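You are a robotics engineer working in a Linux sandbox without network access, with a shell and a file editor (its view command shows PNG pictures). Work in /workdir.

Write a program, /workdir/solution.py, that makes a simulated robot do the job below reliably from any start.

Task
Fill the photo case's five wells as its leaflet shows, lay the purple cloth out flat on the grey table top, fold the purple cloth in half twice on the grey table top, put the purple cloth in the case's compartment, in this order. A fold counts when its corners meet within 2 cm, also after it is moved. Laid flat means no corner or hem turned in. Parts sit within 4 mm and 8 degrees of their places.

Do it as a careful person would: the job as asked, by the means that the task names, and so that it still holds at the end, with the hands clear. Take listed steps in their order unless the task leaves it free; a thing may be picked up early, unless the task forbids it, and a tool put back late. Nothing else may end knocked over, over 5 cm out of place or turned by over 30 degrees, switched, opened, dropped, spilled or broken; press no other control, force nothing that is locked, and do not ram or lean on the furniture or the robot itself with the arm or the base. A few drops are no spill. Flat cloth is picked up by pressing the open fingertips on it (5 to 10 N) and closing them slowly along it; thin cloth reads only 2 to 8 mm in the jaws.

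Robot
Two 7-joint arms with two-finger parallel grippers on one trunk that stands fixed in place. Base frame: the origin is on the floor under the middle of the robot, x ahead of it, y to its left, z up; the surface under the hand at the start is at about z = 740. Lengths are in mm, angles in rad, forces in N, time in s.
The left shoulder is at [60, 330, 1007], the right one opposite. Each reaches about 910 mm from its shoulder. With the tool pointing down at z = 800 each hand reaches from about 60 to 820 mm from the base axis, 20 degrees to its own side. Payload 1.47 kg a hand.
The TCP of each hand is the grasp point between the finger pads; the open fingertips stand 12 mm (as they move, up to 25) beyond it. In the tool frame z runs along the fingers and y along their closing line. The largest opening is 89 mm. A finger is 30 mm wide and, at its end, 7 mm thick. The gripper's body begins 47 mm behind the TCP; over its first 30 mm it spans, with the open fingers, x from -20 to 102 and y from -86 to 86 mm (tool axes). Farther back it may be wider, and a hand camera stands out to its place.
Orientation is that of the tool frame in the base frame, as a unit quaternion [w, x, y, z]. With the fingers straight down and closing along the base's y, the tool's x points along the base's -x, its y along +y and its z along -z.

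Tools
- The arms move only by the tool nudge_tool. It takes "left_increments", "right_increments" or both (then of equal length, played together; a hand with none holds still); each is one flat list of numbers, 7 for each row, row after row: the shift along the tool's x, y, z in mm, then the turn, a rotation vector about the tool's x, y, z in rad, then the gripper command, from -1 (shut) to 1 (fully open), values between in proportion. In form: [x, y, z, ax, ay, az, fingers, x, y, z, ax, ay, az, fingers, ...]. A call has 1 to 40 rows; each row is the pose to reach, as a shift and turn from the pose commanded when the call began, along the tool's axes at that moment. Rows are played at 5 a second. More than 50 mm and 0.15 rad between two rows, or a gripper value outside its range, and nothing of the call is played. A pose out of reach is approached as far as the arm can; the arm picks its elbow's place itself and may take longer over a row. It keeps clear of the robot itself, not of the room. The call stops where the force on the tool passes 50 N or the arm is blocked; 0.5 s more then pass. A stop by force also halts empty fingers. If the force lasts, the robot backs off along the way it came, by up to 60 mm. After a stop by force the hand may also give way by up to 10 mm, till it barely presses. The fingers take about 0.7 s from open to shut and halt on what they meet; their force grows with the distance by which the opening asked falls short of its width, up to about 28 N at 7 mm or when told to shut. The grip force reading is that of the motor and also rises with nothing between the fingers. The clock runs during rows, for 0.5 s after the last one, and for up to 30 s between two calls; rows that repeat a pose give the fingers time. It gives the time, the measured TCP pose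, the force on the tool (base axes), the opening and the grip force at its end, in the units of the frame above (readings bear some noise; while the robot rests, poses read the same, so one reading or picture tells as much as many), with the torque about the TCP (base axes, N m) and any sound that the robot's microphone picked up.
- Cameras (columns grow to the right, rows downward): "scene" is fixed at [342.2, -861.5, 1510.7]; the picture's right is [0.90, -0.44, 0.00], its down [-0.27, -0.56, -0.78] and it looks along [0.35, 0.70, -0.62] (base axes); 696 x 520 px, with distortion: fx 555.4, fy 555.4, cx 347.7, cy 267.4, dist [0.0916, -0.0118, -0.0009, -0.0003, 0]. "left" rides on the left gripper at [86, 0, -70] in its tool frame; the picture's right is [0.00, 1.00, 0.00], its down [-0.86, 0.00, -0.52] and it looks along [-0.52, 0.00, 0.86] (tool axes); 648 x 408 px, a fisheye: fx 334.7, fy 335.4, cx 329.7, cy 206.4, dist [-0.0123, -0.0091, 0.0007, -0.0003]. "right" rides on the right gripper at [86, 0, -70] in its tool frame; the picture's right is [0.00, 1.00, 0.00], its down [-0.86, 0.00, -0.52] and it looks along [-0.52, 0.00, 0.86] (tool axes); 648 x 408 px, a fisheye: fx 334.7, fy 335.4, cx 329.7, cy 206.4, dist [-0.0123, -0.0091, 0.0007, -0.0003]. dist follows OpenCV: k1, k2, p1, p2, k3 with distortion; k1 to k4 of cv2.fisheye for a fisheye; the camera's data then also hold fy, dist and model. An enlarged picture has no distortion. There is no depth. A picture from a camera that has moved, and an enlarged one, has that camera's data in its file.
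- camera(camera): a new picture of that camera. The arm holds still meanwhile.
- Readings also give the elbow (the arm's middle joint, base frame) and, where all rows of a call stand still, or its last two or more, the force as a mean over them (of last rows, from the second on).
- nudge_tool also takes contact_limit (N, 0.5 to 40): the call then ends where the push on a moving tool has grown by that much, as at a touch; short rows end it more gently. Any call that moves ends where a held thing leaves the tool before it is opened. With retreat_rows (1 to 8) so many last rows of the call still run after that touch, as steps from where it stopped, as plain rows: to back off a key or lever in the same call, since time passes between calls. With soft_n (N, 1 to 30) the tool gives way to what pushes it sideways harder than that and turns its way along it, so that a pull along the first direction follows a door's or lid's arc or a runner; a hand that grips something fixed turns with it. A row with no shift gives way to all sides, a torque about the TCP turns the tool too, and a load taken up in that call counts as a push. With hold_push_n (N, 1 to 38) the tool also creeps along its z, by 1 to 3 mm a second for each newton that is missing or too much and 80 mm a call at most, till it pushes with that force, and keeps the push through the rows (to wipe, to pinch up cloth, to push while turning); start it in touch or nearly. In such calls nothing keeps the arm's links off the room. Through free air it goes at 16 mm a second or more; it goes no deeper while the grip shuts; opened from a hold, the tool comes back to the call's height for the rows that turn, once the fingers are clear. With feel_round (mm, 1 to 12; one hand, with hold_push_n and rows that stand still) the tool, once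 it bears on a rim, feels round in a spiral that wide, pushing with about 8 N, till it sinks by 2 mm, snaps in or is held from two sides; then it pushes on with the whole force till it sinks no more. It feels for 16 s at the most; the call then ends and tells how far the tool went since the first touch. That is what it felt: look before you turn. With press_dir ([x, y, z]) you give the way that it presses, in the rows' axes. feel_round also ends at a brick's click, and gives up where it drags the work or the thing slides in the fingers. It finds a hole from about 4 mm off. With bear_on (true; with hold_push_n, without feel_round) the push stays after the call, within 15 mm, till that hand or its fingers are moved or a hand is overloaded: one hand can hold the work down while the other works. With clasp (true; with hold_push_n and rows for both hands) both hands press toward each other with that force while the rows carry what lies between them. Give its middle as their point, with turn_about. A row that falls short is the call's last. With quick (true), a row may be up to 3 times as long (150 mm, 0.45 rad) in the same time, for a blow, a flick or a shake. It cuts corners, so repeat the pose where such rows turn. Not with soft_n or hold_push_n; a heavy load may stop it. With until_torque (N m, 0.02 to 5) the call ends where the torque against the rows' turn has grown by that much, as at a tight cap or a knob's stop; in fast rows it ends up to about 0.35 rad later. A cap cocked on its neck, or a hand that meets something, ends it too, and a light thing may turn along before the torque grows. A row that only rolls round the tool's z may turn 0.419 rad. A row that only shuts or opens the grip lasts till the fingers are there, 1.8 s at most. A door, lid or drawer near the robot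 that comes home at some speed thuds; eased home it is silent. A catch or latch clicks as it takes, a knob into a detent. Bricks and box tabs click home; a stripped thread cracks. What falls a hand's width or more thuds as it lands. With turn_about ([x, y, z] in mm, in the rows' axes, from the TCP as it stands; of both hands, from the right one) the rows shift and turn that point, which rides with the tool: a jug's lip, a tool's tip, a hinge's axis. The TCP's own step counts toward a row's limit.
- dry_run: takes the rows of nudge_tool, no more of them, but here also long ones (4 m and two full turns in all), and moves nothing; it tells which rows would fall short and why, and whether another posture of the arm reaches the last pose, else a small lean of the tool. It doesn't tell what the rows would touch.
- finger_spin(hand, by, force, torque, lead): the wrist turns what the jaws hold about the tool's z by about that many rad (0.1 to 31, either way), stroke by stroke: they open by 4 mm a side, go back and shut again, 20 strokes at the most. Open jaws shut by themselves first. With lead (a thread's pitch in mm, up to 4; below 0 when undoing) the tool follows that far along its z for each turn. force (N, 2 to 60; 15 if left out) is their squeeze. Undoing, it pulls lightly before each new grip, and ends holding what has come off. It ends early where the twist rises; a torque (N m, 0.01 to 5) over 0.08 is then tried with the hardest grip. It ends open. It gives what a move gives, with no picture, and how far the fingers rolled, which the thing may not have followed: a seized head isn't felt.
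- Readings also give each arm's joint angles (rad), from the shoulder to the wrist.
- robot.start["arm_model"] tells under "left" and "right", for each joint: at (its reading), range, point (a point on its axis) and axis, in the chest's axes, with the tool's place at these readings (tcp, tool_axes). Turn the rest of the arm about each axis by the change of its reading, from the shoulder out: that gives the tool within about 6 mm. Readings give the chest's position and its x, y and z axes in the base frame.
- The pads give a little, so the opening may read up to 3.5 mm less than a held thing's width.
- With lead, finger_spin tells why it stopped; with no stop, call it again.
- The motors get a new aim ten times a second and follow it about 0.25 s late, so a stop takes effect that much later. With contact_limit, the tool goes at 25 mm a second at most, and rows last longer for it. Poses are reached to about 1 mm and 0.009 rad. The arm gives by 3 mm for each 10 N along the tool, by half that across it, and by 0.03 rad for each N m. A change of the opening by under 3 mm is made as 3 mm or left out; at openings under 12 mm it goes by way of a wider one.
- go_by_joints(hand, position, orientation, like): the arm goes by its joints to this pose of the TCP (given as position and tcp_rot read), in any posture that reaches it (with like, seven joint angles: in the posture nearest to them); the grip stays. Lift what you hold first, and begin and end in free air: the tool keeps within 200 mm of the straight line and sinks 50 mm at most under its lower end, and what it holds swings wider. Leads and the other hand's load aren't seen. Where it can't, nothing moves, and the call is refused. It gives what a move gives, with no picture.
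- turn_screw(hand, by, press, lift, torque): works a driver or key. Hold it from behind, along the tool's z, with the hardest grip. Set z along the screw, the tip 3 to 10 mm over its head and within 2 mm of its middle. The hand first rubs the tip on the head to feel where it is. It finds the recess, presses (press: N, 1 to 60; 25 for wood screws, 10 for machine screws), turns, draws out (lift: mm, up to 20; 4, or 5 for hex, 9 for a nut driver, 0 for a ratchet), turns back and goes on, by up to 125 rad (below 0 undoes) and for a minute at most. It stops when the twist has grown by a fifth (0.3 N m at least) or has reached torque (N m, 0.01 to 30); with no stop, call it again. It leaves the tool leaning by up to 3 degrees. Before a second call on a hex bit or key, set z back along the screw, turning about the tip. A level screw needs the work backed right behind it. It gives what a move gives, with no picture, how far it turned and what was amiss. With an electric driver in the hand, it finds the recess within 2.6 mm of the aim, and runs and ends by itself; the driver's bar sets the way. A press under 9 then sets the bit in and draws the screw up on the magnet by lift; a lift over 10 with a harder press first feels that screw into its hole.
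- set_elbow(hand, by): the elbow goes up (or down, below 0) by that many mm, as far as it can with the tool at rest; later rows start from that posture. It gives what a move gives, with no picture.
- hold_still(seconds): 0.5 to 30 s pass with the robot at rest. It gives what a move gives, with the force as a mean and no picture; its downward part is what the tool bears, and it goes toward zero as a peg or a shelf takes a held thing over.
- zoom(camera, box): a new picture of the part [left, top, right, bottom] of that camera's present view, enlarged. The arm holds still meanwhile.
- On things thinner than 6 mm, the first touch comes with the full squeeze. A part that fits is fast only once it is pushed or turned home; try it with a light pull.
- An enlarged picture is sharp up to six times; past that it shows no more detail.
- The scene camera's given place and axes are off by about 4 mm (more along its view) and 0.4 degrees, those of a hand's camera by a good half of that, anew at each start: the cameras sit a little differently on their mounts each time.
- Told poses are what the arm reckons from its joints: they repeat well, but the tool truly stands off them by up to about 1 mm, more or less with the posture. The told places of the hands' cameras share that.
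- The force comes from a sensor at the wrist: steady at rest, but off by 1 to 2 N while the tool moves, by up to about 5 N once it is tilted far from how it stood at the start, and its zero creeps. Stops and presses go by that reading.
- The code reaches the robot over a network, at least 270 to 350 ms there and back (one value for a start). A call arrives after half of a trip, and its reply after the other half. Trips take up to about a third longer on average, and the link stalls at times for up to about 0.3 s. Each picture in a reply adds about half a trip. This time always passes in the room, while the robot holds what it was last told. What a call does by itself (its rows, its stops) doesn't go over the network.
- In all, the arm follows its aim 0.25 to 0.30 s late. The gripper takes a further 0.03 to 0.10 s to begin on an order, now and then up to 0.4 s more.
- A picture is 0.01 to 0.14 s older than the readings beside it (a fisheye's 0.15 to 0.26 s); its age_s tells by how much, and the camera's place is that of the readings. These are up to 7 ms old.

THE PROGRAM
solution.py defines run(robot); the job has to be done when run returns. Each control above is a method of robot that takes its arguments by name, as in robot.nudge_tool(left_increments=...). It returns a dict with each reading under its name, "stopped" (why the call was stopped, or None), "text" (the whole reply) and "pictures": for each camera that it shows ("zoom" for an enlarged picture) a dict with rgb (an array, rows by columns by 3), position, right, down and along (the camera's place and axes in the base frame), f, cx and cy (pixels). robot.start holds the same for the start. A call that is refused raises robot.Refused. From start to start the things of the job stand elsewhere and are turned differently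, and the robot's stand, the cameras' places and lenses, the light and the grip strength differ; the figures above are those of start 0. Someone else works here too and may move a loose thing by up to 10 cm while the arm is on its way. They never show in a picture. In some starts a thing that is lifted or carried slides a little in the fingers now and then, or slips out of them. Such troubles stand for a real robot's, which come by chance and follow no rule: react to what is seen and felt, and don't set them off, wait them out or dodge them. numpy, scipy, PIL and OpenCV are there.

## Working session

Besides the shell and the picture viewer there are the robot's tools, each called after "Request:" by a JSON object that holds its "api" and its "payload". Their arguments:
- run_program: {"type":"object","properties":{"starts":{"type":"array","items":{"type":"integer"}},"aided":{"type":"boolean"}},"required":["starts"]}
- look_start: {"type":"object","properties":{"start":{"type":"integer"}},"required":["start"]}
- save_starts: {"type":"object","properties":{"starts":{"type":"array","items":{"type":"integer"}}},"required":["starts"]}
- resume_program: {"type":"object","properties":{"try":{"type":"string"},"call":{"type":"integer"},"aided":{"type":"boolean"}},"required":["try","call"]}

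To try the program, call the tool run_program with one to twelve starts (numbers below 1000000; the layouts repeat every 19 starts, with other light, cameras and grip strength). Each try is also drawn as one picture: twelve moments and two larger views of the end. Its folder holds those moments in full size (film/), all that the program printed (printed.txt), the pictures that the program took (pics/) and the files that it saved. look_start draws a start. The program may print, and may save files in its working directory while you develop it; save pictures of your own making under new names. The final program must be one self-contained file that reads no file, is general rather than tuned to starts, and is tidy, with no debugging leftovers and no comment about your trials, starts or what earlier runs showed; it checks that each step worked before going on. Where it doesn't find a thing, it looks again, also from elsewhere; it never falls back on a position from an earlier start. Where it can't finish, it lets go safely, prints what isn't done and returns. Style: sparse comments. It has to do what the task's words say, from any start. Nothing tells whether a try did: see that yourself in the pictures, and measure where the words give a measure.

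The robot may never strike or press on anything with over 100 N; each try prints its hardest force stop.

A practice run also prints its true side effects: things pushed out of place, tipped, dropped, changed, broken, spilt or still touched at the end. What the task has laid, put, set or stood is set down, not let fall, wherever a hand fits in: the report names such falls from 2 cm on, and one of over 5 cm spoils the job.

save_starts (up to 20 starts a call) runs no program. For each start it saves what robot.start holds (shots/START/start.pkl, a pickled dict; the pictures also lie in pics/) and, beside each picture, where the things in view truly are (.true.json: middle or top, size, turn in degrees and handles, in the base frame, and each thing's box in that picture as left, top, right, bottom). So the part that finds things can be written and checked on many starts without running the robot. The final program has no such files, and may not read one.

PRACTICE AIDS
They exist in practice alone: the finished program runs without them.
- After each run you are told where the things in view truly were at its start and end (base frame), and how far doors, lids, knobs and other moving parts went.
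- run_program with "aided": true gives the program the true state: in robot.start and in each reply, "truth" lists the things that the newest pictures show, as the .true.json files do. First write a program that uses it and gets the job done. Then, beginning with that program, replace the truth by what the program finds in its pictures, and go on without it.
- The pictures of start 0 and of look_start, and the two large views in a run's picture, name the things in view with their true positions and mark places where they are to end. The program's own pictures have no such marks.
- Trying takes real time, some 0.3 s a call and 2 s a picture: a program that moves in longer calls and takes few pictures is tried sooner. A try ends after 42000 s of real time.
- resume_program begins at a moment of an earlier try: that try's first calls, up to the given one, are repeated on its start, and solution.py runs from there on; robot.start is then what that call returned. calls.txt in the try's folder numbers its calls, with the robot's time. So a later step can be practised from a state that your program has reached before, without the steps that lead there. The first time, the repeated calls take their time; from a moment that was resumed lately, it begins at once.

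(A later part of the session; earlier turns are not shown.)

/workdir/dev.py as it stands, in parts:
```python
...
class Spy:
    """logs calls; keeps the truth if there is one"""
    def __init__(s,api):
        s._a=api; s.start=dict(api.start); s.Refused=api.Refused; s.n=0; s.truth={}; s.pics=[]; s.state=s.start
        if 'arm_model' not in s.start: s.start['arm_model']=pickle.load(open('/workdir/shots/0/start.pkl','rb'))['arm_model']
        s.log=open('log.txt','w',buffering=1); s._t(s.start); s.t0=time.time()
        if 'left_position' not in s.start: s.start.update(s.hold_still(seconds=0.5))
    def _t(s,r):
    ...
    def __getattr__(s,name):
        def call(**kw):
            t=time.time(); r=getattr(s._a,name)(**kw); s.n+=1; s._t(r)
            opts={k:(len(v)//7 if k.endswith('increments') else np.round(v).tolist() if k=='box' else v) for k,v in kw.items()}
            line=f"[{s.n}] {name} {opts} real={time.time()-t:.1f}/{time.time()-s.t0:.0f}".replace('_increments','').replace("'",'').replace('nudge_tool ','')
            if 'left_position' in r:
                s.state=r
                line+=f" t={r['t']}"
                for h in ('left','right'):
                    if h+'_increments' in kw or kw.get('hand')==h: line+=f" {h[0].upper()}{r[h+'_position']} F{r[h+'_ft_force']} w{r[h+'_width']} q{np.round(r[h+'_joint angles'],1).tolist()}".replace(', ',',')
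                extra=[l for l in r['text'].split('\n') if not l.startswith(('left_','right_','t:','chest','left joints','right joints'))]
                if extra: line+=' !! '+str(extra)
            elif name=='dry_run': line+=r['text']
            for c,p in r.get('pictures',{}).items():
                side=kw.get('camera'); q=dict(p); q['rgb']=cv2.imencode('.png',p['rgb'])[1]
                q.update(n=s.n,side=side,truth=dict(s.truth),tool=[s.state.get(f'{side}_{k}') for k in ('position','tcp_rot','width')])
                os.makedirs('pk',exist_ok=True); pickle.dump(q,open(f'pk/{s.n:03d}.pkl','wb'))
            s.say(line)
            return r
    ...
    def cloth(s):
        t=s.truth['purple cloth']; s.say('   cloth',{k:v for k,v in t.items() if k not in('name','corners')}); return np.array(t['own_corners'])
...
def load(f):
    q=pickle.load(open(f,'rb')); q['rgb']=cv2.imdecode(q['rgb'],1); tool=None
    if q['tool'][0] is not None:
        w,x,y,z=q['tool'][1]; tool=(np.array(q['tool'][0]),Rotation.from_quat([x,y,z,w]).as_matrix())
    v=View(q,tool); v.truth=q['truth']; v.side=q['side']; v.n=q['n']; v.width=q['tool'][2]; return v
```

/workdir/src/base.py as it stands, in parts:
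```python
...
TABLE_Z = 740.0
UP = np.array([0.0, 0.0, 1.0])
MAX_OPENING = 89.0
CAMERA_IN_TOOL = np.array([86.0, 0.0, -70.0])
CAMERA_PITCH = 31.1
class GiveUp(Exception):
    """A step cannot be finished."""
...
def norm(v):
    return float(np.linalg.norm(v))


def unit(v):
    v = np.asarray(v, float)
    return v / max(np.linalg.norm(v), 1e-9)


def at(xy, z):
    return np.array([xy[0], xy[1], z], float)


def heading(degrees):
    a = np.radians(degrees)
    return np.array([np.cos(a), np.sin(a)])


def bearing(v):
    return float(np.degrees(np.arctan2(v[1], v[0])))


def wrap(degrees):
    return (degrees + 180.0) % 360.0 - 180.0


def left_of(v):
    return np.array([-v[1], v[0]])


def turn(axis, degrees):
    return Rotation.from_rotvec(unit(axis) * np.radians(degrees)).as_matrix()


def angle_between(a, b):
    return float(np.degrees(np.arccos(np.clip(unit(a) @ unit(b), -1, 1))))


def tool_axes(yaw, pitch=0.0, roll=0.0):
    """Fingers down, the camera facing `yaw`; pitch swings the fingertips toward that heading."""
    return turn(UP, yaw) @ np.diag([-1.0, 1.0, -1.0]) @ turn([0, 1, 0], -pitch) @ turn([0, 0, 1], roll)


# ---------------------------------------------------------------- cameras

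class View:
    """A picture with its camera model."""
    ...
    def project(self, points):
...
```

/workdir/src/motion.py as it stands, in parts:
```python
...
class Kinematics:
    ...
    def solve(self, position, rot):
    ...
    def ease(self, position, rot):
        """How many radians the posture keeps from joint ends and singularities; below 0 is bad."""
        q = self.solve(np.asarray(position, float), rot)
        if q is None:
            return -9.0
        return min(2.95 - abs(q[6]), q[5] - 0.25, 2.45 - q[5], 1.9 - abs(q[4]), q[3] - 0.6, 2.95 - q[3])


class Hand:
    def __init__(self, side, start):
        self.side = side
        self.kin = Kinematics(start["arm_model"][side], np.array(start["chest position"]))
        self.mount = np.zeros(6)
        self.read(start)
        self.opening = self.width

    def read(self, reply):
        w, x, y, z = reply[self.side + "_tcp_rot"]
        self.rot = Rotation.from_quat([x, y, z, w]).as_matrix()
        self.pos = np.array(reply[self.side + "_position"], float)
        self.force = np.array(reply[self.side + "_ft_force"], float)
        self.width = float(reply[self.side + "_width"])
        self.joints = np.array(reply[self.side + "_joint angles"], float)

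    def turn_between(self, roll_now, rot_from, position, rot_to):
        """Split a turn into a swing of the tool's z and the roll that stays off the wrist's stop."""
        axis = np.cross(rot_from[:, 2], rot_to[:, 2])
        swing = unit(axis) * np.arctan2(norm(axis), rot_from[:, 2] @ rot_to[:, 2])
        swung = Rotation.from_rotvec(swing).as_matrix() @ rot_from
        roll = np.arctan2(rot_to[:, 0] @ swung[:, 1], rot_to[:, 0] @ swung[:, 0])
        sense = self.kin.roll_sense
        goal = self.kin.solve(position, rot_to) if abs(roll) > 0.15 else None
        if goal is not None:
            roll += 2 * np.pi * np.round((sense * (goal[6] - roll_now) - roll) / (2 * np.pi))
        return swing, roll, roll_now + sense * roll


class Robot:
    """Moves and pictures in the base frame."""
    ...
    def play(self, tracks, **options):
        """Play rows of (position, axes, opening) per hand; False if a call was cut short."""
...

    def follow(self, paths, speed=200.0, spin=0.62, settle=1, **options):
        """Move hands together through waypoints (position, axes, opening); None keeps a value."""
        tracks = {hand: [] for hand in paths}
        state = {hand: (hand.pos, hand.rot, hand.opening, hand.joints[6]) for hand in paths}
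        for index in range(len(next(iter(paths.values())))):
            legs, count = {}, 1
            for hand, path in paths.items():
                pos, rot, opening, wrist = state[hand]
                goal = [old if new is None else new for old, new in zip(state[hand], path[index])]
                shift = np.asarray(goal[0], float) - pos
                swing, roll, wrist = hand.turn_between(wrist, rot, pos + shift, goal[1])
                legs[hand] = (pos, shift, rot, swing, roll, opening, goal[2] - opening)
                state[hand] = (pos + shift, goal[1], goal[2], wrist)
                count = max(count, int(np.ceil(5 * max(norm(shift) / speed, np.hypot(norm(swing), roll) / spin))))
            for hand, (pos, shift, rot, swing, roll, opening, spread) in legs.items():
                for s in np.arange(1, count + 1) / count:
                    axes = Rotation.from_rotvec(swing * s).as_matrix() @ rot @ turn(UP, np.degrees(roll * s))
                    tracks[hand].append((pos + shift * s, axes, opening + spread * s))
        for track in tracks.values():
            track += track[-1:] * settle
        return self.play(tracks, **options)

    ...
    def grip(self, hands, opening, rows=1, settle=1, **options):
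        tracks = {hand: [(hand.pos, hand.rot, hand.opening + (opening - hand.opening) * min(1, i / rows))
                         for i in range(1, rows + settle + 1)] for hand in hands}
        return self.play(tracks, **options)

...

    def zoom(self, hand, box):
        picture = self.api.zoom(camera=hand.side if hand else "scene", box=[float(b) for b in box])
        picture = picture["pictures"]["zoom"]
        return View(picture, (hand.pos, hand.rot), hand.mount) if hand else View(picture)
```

View /workdir/v/a.png

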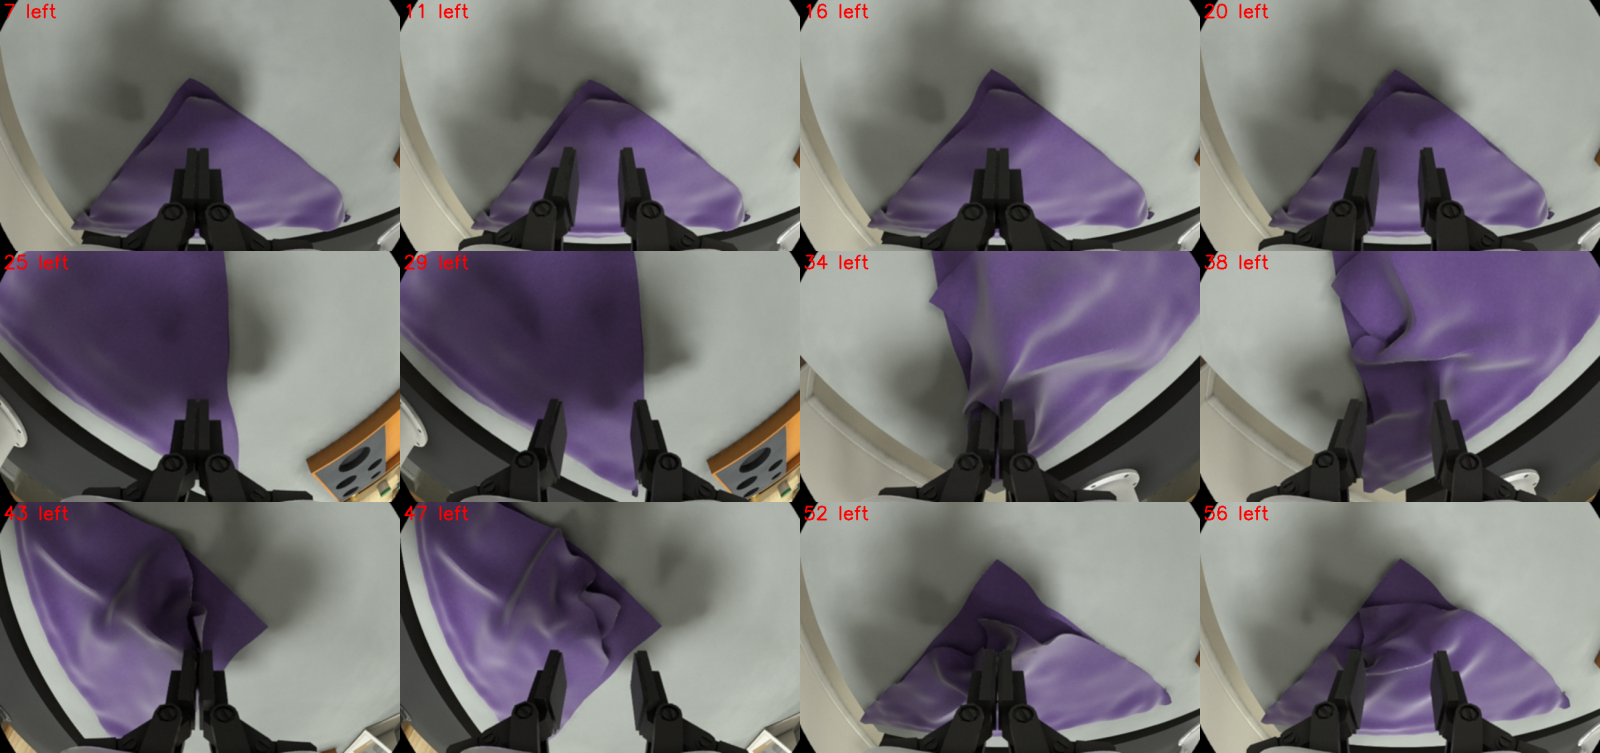

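```bash
cd /workdir
python3 - <<'E'
s=open('src/base.py').read()
s+='''

class TopView:
    """A picture redrawn from straight above, one pixel to the millimetre, columns along x."""

    def __init__(self, view, low, high, z):
        self.low = np.array(low, float)
        xs, ys = np.meshgrid(np.arange(low[0], high[0]), np.arange(low[1], high[1]))
        self.xy = np.dstack([xs, ys])
        pixels = view.project(np.dstack([xs, ys, np.full(xs.shape, z)])).astype(np.float32)
        self.rgb = cv2.remap(view.rgb, pixels, None, cv2.INTER_LINEAR)
        self.seen = cv2.remap(np.ones(view.rgb.shape[:2], np.uint8), pixels, None, cv2.INTER_NEAREST) > 0


def largest_blob(mask):
    labels, count = ndimage.label(mask)
    return labels == 1 + np.argmax(np.bincount(labels.ravel())[1:]) if count else mask > 0


def disc(radius):
    return cv2.getStructuringElement(cv2.MORPH_ELLIPSE, (2 * radius + 1, 2 * radius + 1))
'''
s=s.replace('''# ---------------------------------------------------------------- cameras
''','''def tip_length(opening):
    """How far the fingertips stand beyond the TCP; the linkage pushes them out as it shuts."""
    return np.sqrt(55.0 ** 2 - (opening / 2 - 8) ** 2) - 29.5


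class Box:
    """An upright box standing on the table; `yaw` is the heading of its length."""

    def __init__(self, centre, yaw, length, width, top=TABLE_Z):
        self.centre, self.yaw, self.top = np.array(centre[:2], float), yaw, top
        self.half = np.array([length, width]) / 2
        self.axes = np.array([heading(yaw), heading(yaw + 90)])

    def point(self, local):
        return self.centre + np.asarray(local, float) @ self.axes

    def local(self, points):
        return (np.asarray(points, float)[..., :2] - self.centre) @ self.axes.T

    def corners(self):
        return self.point(self.half * [[1, 1], [-1, 1], [-1, -1], [1, -1]])

    def outline(self, per_side=16):
        corners, steps = self.corners(), np.arange(per_side)[:, None, None] / per_side
        return (corners + steps * (np.roll(corners, -1, 0) - corners)).reshape(-1, 2)

    def gap(self, points):
        """Distance from the footprint, negative inside it."""
        over = np.abs(self.local(points)) - self.half
        return np.linalg.norm(np.maximum(over, 0), axis=-1) + np.minimum(over.max(-1), 0)

    def distance(self, points):
        side, above = self.gap(points), points[..., 2] - self.top
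        return np.hypot(np.maximum(side, 0), np.maximum(above, 0)) + np.minimum(np.maximum(side, above), 0)


# ---------------------------------------------------------------- cameras
''')
open('src/base.py','w').write(s)
s=open('src/motion.py').read()
s=s.replace('''        return min(2.95 - abs(q[6]), q[5] - 0.25, 2.45 - q[5], 1.9 - abs(q[4]), q[3] - 0.6, 2.95 - q[3])
''','''        return min(2.9 - abs(q[6]), q[5] - 0.2, 2.45 - q[5], 1.9 - abs(q[4]), q[3] - 0.75, 3.05 - q[3])
''')
s=s.replace('''        self.mount = np.zeros(6)
''','''        self.mount = np.zeros(6)
        self.lens = start["pictures"][side]
''')
s=s.replace('''    def turn_between(''','''    def viewpoint(self):
        """The camera as it stands now, for aiming; it holds no present picture."""
        axes = self.rot @ turn([0, 1, 0], -CAMERA_PITCH)
        return View(dict(self.lens, position=self.pos + self.rot @ CAMERA_IN_TOOL,
                         right=axes[:, 1], down=-axes[:, 0], along=axes[:, 2]))

    def leaning(self, tip, yaw, most=60):
        """A pose with the shut fingertips at `tip`, leaning away from the shoulder no more than reach needs."""
        axis = at(left_of(self.kin.shoulder - tip), 0)
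        for lean in range(0, most + 1, 10):
            rot = turn(axis, lean) @ tool_axes(yaw)
            position = tip - tip_length(0) * rot[:, 2] + UP * (15 * abs(rot[2, 0]) + 7 * abs(rot[2, 1]))
            if self.kin.ease(position, rot) > 0:
                return position, rot
        return None

    def turn_between(''')
s=s[:s.index("    def zoom(")]+'''    def zoom(self, hand, centre, radius):
        """An enlarged picture of the ball of that radius round `centre`."""
        aim = hand.viewpoint()
        ring = [centre + radius * (aim.axes[:, :2] @ heading(a)) for a in range(0, 360, 45)]
        pixels, size = aim.project(ring), np.array(aim.rgb.shape[1::-1])
        low = np.clip(pixels.min(0), 0, size - 40)
        box = np.r_[low, np.clip(pixels.max(0), low + 39, size - 1)]
        picture = self.api.zoom(camera=hand.side, box=np.round(box).tolist())["pictures"]["zoom"]
        return View(picture, (hand.pos, hand.rot), hand.mount)
'''
s=s.replace("speed=200.0, spin=0.62","speed=240.0, spin=0.72")
open('src/motion.py','w').write(s)
s=open('dev.py').read()
s=s.replace("""        if 'arm_model' not in s.start: s.start['arm_model']=pickle.load(open('/workdir/shots/0/start.pkl','rb'))['arm_model']
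""","""        s.no=int(os.getcwd().split('start')[-1]); s0=f'/workdir/v/start{s.no}.pkl'
        if s.start.get('t')==0: pickle.dump(s.start,open(s0,'wb'))
        else:
            s0=pickle.load(open(s0,'rb')); s.start['arm_model']=s0['arm_model']; s.start['pictures']=s0['pictures']
""").replace("s.start.update(s.hold_still(seconds=0.5))","s.start.update({k:v for k,v in s.hold_still(seconds=0.5).items() if k!='pictures'})")
s=s.replace("if extra: line+=' !! '+str(extra)","if extra: line+=' !! '+str(extra)[:170]")
s+='''
def say(*a): print(*[np.round(x,1).tolist() if isinstance(x,(np.ndarray,float)) else x for x in a],file=Spy.me.log if hasattr(Spy,'me') else sys.stdout)
'''
s=s.replace("s._a=api;","Spy.me=s; s._a=api;")
open('dev.py','w').write(s)
E
cat > src/clothsee.py <<'E'


# ---------------------------------------------------------------- seeing the cloth

CLOTH_SIDE = 320.0


def purple(rgb):
    log = np.log(cv2.GaussianBlur(rgb, (0, 0), 0.8).astype(np.float32) + 8)
    return (log[..., 2] - log[..., 1] > 0.2) & (log[..., 0] - log[..., 1] > 0.06)


def fit_line(points):
    middle = points.mean(0)
    return middle, np.linalg.svd(points - middle, full_matrices=False)[2][0]


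def crossing(first, second):
    steps = np.linalg.lstsq(np.array([first[1], -second[1]]).T, second[0] - first[0], rcond=None)[0]
    return first[0] + steps[0] * first[1]


class Tip:
    """A point of the cloth's outline that juts out; `flaw` is near 0 for a crisp right angle."""

    def __init__(self, outline, index):
        self.index = index
        around = np.take(outline, np.arange(index - 35, index + 36), axis=0, mode="wrap")
        before, after = fit_line(around[:24]), fit_line(around[-24:])
        sides = [line[1] * np.sign(line[1] @ (line[0] - outline[index])) for line in (before, after)]
        self.out = -unit(unit(around[15] - around[35]) + unit(around[55] - around[35]))
        self.xy = around[27 + np.argmax(around[27:44] @ self.out)]
        self.ideal = crossing(before, after)
        self.blunt = min(norm(self.ideal - self.xy), 40.0)
        self.flaw = max(self.blunt - 3, 0) / 10 + min(max(abs(angle_between(*sides) - 90) - 6, 0) / 15, 3)


class Silhouette:
    def __init__(self, top):
        self.top = top
        mask = cv2.morphologyEx(purple(top.rgb).astype(np.uint8), cv2.MORPH_CLOSE, disc(3))
        self.mask = ndimage.binary_fill_holes(largest_blob(mask))
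        self.area = float(self.mask.sum())
        if self.area < 4000:
            return
        self.points = top.xy[self.mask]
        self.centre = self.points.mean(0)
        ring = max(cv2.findContours(self.mask.astype(np.uint8), cv2.RETR_EXTERNAL, cv2.CHAIN_APPROX_NONE)[0], key=len)
        ring = ndimage.gaussian_filter1d(ring[:, 0] + top.low, 1.0, axis=0, mode="wrap")
        length = np.r_[0, np.cumsum(np.linalg.norm(np.diff(ring, axis=0), axis=1))]
        marks = np.arange(0, length[-1], 2.0)
        self.outline = np.c_[np.interp(marks, length, ring[:, 0]), np.interp(marks, length, ring[:, 1])][::-1]

    def tips(self):
        back, ahead = (np.roll(self.outline, k, 0) - self.outline for k in (20, -20))
        inner = np.arctan2(ahead[:, 0] * back[:, 1] - ahead[:, 1] * back[:, 0], (ahead * back).sum(1)) % (2 * np.pi)
        sharpest = inner == ndimage.minimum_filter1d(inner, 41, mode="wrap")
        return [Tip(self.outline, i) for i in np.flatnonzero(sharpest & (inner < np.radians(145)))]

    def bulge(self, first, second):
        """How far the outline strays from the straight line between two tips, counter-clockwise."""
        arc = np.roll(self.outline, -first.index, 0)[:(second.index - first.index) % len(self.outline)]
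        return float(np.abs((arc - first.xy) @ left_of(unit(second.xy - first.xy))).max())
E
cat > src/cloth.py <<'E'


# ---------------------------------------------------------------- handling the cloth

PINCH_OPENING = 38.0
PINCH_FORCE = 7.5
PINCH_INSET = 23.0
RUN_UP = 90.0


class Pinch:
    """A way for a hand to pinch the cloth at `xy`, raising a ridge along `out`."""

    def __init__(self, hand, xy, out, yaw, pitch):
        self.hand, self.xy, self.out, self.yaw, self.pitch = hand, xy, out, yaw, pitch
        self.rot = tool_axes(yaw, pitch)

    def tcp(self, height):
        heel = self.rot[:, 0] * np.sign(self.rot[2, 0]) * (self.pitch != 0)
        return at(self.xy + 6 * heel[:2], TABLE_Z + height + 14 * heel[2]) - tip_length(PINCH_OPENING) * self.rot[:, 2]


class ClothWork:
    def __init__(self, robot, room):
        self.robot, self.room = robot, room
        self.where = room.cloth

    # ---- looking

    def rest(self, hand):
        if hand is self.robot.right:
            return np.array([400.0, -200.0, 1000.0])
        return np.array([400.0, 350.0, 1050.0])

    def survey(self):
        robot, left, right = self.robot, self.robot.left, self.robot.right
        poses = []
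        for yaw in range(0, 360, 30):
            for shift in (0, 100, 200):
                eye = at(self.where - 30 * heading(yaw) + shift * unit(left.kin.shoulder[:2] - self.where), 1240)
                rot = tool_axes(yaw, -15)
                swing = np.cross(unit(at(30 * heading(yaw), -500)), unit(at(self.where, TABLE_Z) - eye))
                rot = Rotation.from_rotvec(swing).as_matrix() @ rot
                position = eye - rot @ CAMERA_IN_TOOL
                if left.kin.ease(position, rot) > 0:
                    poses.append((shift / 50 + abs(left.kin.solve(position, rot)[6] - left.joints[6]), position, rot))
        _, position, rot = min(poses, key=lambda pose: pose[0])
        yaw = bearing(right.rot[:, 1]) - 90
        yaw = min((y for y in range(-300, 0, 30)), key=lambda y: abs(wrap(y - yaw)))
        robot.follow({left: [(position, rot, MAX_OPENING)], right: [(self.rest(right), tool_axes(yaw), None)]})
        view = robot.zoom(left, at(self.where, TABLE_Z), 290)
        shape = Silhouette(TopView(view, self.where - 350, self.where + 350, TABLE_Z + 2))
        self.where = shape.centre
        say("  survey", shape.centre, shape.area / CLOTH_SIDE ** 2 * 100, [(t.xy.round().tolist(), round(t.flaw, 1)) for t in shape.tips()])
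        Spy.me.cloth()
        return shape

    # ---- planning

    def pinches(self, hand, xy, out):
        """The ways to pinch there, each with its cost."""
        found = []
        for flip in (0, 180):
            for cost, skew, pitch in sorted((abs(s) / 30 + abs(p) / 20, s, p)
                                            for s in (0, -20, 20, -45, 45) for p in (0, -12, 12, -25, 25)):
                pinch = Pinch(hand, xy, out, bearing(out) + flip + skew, pitch)
                if hand.kin.ease(pinch.tcp(0), pinch.rot) > 0:
                    found.append((cost, pinch))
                    break
        return found

    def site(self, drag, span, depth):
        """Where a cloth of that span and depth can be laid by dragging it along the heading `drag`."""
        room = self.room
        grid = np.stack(np.meshgrid(np.arange(300, 750, 5.0), np.arange(-50, 450, 5.0)), -1).reshape(-1, 1, 2)
        sheet = Box([0, 0], drag, depth, span)
        swept = Box(-RUN_UP / 2 * heading(drag), drag, depth + RUN_UP, span)
        corners = grid + sheet.corners()
        from_left = np.linalg.norm(corners - self.robot.left.kin.shoulder[:2], axis=2)
        from_right = np.sort(np.linalg.norm(corners - self.robot.right.kin.shoulder[:2], axis=2), axis=1)
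        on_table = -room.table.gap(corners).max(1)
        off_case = room.case.gap(grid + swept.outline()).min(1)
        cost = ((np.maximum(25 - on_table, 0) / 20) ** 2 + (np.maximum(35 - off_case, 0) / 20) ** 2
                + (np.maximum(room.table.gap(grid + swept.corners()).max(1), 0) / 70) ** 2
                + (np.maximum(245 - from_left.min(1), 0) / 30) ** 2
                + (np.maximum(from_left.max(1) - 680, 0) / 60) ** 2
                + (np.maximum(from_right[:, :3] - 650, 0) ** 2).sum(1) / 120 ** 2)
        best = np.argmin(cost)
        return cost[best], grid[best, 0]

    def lay_path(self, pinches, drag, centre, span, depth):
        """Poses of both hands, hanging and laid, or None if one is out of reach."""
        ahead = heading(drag)
        line = unit(pinches[0].xy - pinches[1].xy)
        across = left_of(ahead) * np.sign(left_of(ahead) @ [0.3, 1])
        path = {}
        for pinch, side in zip(pinches, (1, -1)):
            splay = wrap(bearing(ahead + side * across) - bearing(side * across))
            yaw = (pinch.yaw + wrap(bearing(across) - bearing(line))
                   + splay - wrap(bearing(pinch.out) - bearing(side * line)))
            end = centre + ahead * (depth / 2 - 16) + side * across * span / 2
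            tips = [at(end - ahead * (depth - 16 + RUN_UP) * s, TABLE_Z + 3 + (depth + 10) * s) for s in (1, 0.5, 0)]
            poses = [pinch.hand.leaning(tip, yaw) for tip in tips]
            if any(pose is None for pose in poses):
                return None
            rolls = [pinch.hand.kin.solve(*pose)[6] for pose in [(pinch.tcp(0), pinch.rot)] + poses]
            expected = -np.radians(yaw - pinch.yaw) * pinch.hand.kin.roll_sense
            if abs(rolls[1] - rolls[0] - expected) > 2.5 or np.abs(np.diff(rolls[1:])).max() > 2.5:
                return None
            path[pinch.hand] = poses
        return path

    def plan_spread(self, shape):
        robot, tips, pairs = self.robot, shape.tips(), []
        for first in tips:
            for second in tips:
                length = norm(first.xy - second.xy)
                if length < 170:
                    continue
                miss = (length - CLOTH_SIDE - 8) / 10 if length > CLOTH_SIDE + 8 else max(CLOTH_SIDE - 10 - length, 0) / 30
                pairs.append((min(miss, 6) + 0.6 * (first.flaw + second.flaw) + min(shape.bulge(first, second) / 15, 4),
                              first, second))
        sites = {drag: self.site(drag, CLOTH_SIDE, CLOTH_SIDE) for drag in (0, -15, 15, 180, 165, 195)}
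        best = (np.inf, None)
        for cost, first, second in sorted(pairs, key=lambda pair: pair[0])[:8]:
            if cost >= best[0]:
                break
            outward = -left_of(second.xy - first.xy)
            ends = sorted((first, second), key=lambda tip: -tip.xy @ [0.6, 1])
            facing = np.sign(left_of(outward) @ (ends[0].xy - ends[1].xy))
            ways = [self.pinches(hand, tip.xy - PINCH_INSET * tip.out, tip.out)
                    for hand, tip in zip((robot.left, robot.right), ends)]
            for left_cost, left in ways[0]:
                for right_cost, right in ways[1]:
                    for drag, (site_cost, centre) in sites.items():
                        total = cost + left_cost + right_cost + site_cost + 1.0 * (facing * heading(drag)[0] < 0)
                        total += 0.1 * sum(abs(p.hand.kin.solve(p.tcp(0), p.rot)[6] - p.hand.joints[6]) for p in (left, right))
                        cameras = [p.xy - 86 * heading(p.yaw) for p in (left, right)]
                        if min(norm(a - b) for a in (left.xy, cameras[0]) for b in (right.xy, cameras[1])) < 140:
                            continue
                        if total < best[0] and self.lay_path((left, right), drag, centre, CLOTH_SIDE - 32, CLOTH_SIDE):
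                            best = (total, ((left, right), drag, centre))
        if best[1]:
            say("  plan", best[0], [(p.xy.round().tolist(), round(p.yaw), p.pitch) for p in best[1][0]], best[1][1], best[1][2])
        return best[1]

    # ---- moving

    def pinch(self, pinches):
        robot, hands = self.robot, [p.hand for p in pinches]
        if not robot.follow({p.hand: [(p.tcp(90), p.rot, PINCH_OPENING)] for p in pinches}, settle=0):
            return False
        zero = {hand: hand.force[2] for hand in hands}
        robot.follow({p.hand: [(p.tcp(h), p.rot, None) for h in (30, 10, 4, 1, -1)] for p in pinches}, speed=150)
        tracks = {}
        for hand in hands:
            level = hand.pos + UP * np.clip(0.3 * (hand.force[2] - zero[hand] - PINCH_FORCE), -3, 12)
            tracks[hand] = [(level, hand.rot, PINCH_OPENING * s) for s in (1, 0.83, 0.66, 0.5, 0.33, 0, 0)]
        robot.play(tracks)
        return all(hand.width > 0.6 for hand in hands)

    def release(self, hands):
        self.robot.grip(hands, PINCH_OPENING, rows=2, settle=0)
        self.robot.follow({hand: [(hand.pos + UP * h, None, None) for h in (10, 100)] for hand in hands}, settle=0)

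    def spread(self, pinches, drag, centre):
        robot, hands = self.robot, [p.hand for p in pinches]
        if not self.pinch(pinches):
            return self.release(hands)
        span = norm(pinches[0].xy - pinches[1].xy) - 15
        path = self.lay_path(pinches, drag, centre, span, CLOTH_SIDE)
        if path is None:
            return self.release(hands)
        inward = at((self.where - (pinches[0].xy + pinches[1].xy) / 2) * 0.5, 150)
        robot.follow({h: [(h.pos + inward, None, None), (*path[h][0], None)] for h in hands}, settle=0)
        apart = unit(at(hands[0].pos - hands[1].pos, 0)) * (450 - span) / 2
        robot.follow({h: [(h.pos + apart * side, None, None)] for h, side in zip(hands, (1, -1))},
                     speed=25, settle=0, contact_limit=3.5)
        ends = [h.pos + tip_length(0) * h.rot[:, 2] for h in hands]
        span = norm(ends[0] - ends[1]) - 8
        say("  span", span)
        Spy.me.cloth()
        path = self.lay_path(pinches, drag, centre, span, CLOTH_SIDE) or path
        robot.follow({h: [(*pose, None) for pose in path[h][1:]] for h in hands}, speed=170, settle=0)
        self.release(hands)
        self.where = centre

    def draw_out(self, shape):
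        """Hang the cloth from the left hand and lay it out long, where both hands reach it."""
        robot, hand = self.robot, self.robot.left
        ways = [(cost + 0.3 * tip.flaw - norm(tip.xy - shape.centre) / 50, pinch) for tip in shape.tips()
                for cost, pinch in self.pinches(hand, tip.xy - PINCH_INSET * tip.out, tip.out)
                if self.room.table.gap(pinch.xy) < -25 and self.room.case.gap(pinch.xy) > 40]
        pinch = min(ways, key=lambda way: way[0])[1]
        if not self.pinch([pinch]):
            return self.release([hand])
        centre = self.site(0, CLOTH_SIDE, CLOTH_SIDE)[1]
        ahead = heading(50)
        yaw = np.clip(pinch.yaw % 360, 60, 270)
        tips = [at(shape.centre, TABLE_Z + 250), at(centre - 200 * ahead, TABLE_Z + 440), at(centre + 200 * ahead, TABLE_Z + 5)]
        robot.follow({hand: [(*hand.leaning(tip, yaw), None) for tip in tips]}, settle=0)
        self.release([hand])
        self.where = centre

    def is_flat(self, shape):
        tips = shape.tips()
        return shape.area > 0.95 * CLOTH_SIDE ** 2 and len(tips) == 4 and max(tip.blunt for tip in tips) < 8

    def flatten(self):
        for _ in range(5):
            shape = self.survey()
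            if self.is_flat(shape):
                return shape
            plan = self.plan_spread(shape)
            if plan:
                self.spread(*plan)
            else:
                self.draw_out(shape)
        self.survey()
        raise GiveUp("the cloth does not lie flat")
E
echo base motion clothsee cloth > src/ORDER
cat >> dev.py <<'E'
class TrueRoom:
    def __init__(s,x):
        sys.path.insert(0,'/workdir'); T={}
        for c in ['scene','left','right']:
            for t in json.load(open(f'/workdir/shots/{x.no%19}/pics/000_{c}.true.json'))['things']: T[t['name']]=t
        s.table=Box(T['grey table top']['top'],0,787,910); c=T['orange photo case']; s.case=Box(c['centre'],c['yaw']+90,336,216,766); s.cloth=np.array(T['purple cloth']['centre'][:2])
E
cat > solution.py <<'E'
exec(open('/workdir/dev.py').read())
def run(robot):
  x=Spy(robot); b=Robot(x)
  try:
    w=ClothWork(b,TrueRoom(x)); w.flatten(); say('FLAT')
  except GiveUp as e: say('GIVEUP',e)
E
cat > t2.py <<'E'
exec(open('dev.py').read())
import glob
class A: pass
for s in (14,13,2,4):
  for k in (0,-1):
    a=A(); a.start=pickle.load(open(f'shots/{s}/start.pkl','rb')); a.no=s
    w=ClothWork(Robot(a),TrueRoom(a))
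    v=load(sorted(glob.glob(f'runs/005_start{s}/pk/*'))[k]); t=time.time()
    sh=Silhouette(TopView(v,w.where-350,w.where+350,742))
    print(s,[(t.xy.round().tolist(),round(bearing(t.out)), round(t.flaw, 1)) for t in sh.tips()])
    w.plan_spread(sh); print(time.time()-t)
E
python3 t2.py
```

```text
14 [([394.0, 5.0], -32, 0.2), ([439.0, 92.0], -34, 3.9), ([386.0, 216.0], 124, 6.2), ([359.0, 184.0], 121, 3.3), ([313.0, 142.0], 137, 6.7), ([256.0, -32.0], -129, 2.3)]
  plan 8.6 [([398.0, 197.0], 124, 0), ([271.0, -15.0], -129, 0)] 180 [455.0, 100.0]
0.8747179508209229
14 [([404.0, 57.0], -36, 6.7), ([481.0, 159.0], -18, 1.4), ([470.0, 209.0], 34, 1.9), ([244.0, 334.0], 128, 6.7), ([245.0, 17.0], -174, 3.8)]
  plan 8.3 [([459.0, 166.0], 162, 0), ([268.0, 20.0], -174, 0)] 0 [460.0, 105.0]
1.1235551834106445
13 [([437.0, -11.0], -27, 0.0), ([466.0, 112.0], -21, 3.2), ([397.0, 227.0], 132, 6.7), ([354.0, 173.0], 118, 3.0), ([303.0, -16.0], -177, 6.2)]
  plan 9.9 [([412.0, 210.0], 132, 0), ([417.0, -0.0], -27, 0)] 0 [465.0, 135.0]
0.7001347541809082
13 [([443.0, 299.0], 16, 0.0), ([242.0, 430.0], 115, 2.5), ([257.0, 41.0], -107, 6.7)]
  plan 5.6 [([421.0, 293.0], 196, 0), ([264.0, 63.0], -107, 0)] 0 [465.0, 135.0]
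0.6541261672973633
2 [([391.0, -151.0], -34, 2.4), ([466.0, -25.0], -7, 2.4), ([444.0, 83.0], 60, 6.7), ([393.0, 103.0], 101, 2.3), ([339.0, 48.0], 117, 4.7), ([243.0, -91.0], -167, 3.4), ([276.0, -135.0], -138, 6.6)]
  plan 8.4 [([398.0, 80.0], 281, 0), ([266.0, -85.0], -167, 0)] 180 [455.0, 100.0]
0.8008444309234619
2 [([464.0, 221.0], 29, 1.4), ([298.0, 301.0], 77, 5.0), ([250.0, 286.0], 145, 1.5), ([319.0, -58.0], -118, 3.2)]
  plan 6.0 [([444.0, 210.0], 29, 0), ([330.0, -37.0], 62, 0)] 0 [485.0, 125.0]
0.629246711730957
4 [([392.0, 53.0], -42, 3.4), ([484.0, 169.0], -28, 5.1), ([491.0, 267.0], 13, 5.6), ([433.0, 287.0], -168, 3.9), ([359.0, 259.0], 119, 0.0), ([313.0, 104.0], 154, 6.7), ([327.0, 50.0], -132, 3.0)]
  plan 8.8 [([371.0, 239.0], 299, 0), ([342.0, 67.0], 28, 0)] 165 [425.0, 200.0]
0.7149462699890137
4 [([445.0, 239.0], 6, 0.1), ([207.0, 447.0], 122, 3.8), ([261.0, 22.0], -117, 1.6)]
  plan 3.3 [([422.0, 236.0], 186, 0), ([271.0, 43.0], -117, 0)] 0 [465.0, 155.0]
0.7468893527984619
```

```bash
cd /workdir; python3 - <<'E'
s=open('src/cloth.py').read()
s=s.replace('''        found = []
        for flip''','''        found = []
        if self.room.table.gap(xy) > -12 or self.room.case.gap(xy) < 32:
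            return found
        for flip''')
s=s.replace('''tip.out, tip.out)
                if self.room.table.gap(pinch.xy) < -25 and self.room.case.gap(pinch.xy) > 40]''','''tip.out, tip.out)]''')
s=s.replace("range(5):","range(4):")
open('src/cloth.py','w').write(s)
E
```

```text
(no output)
```

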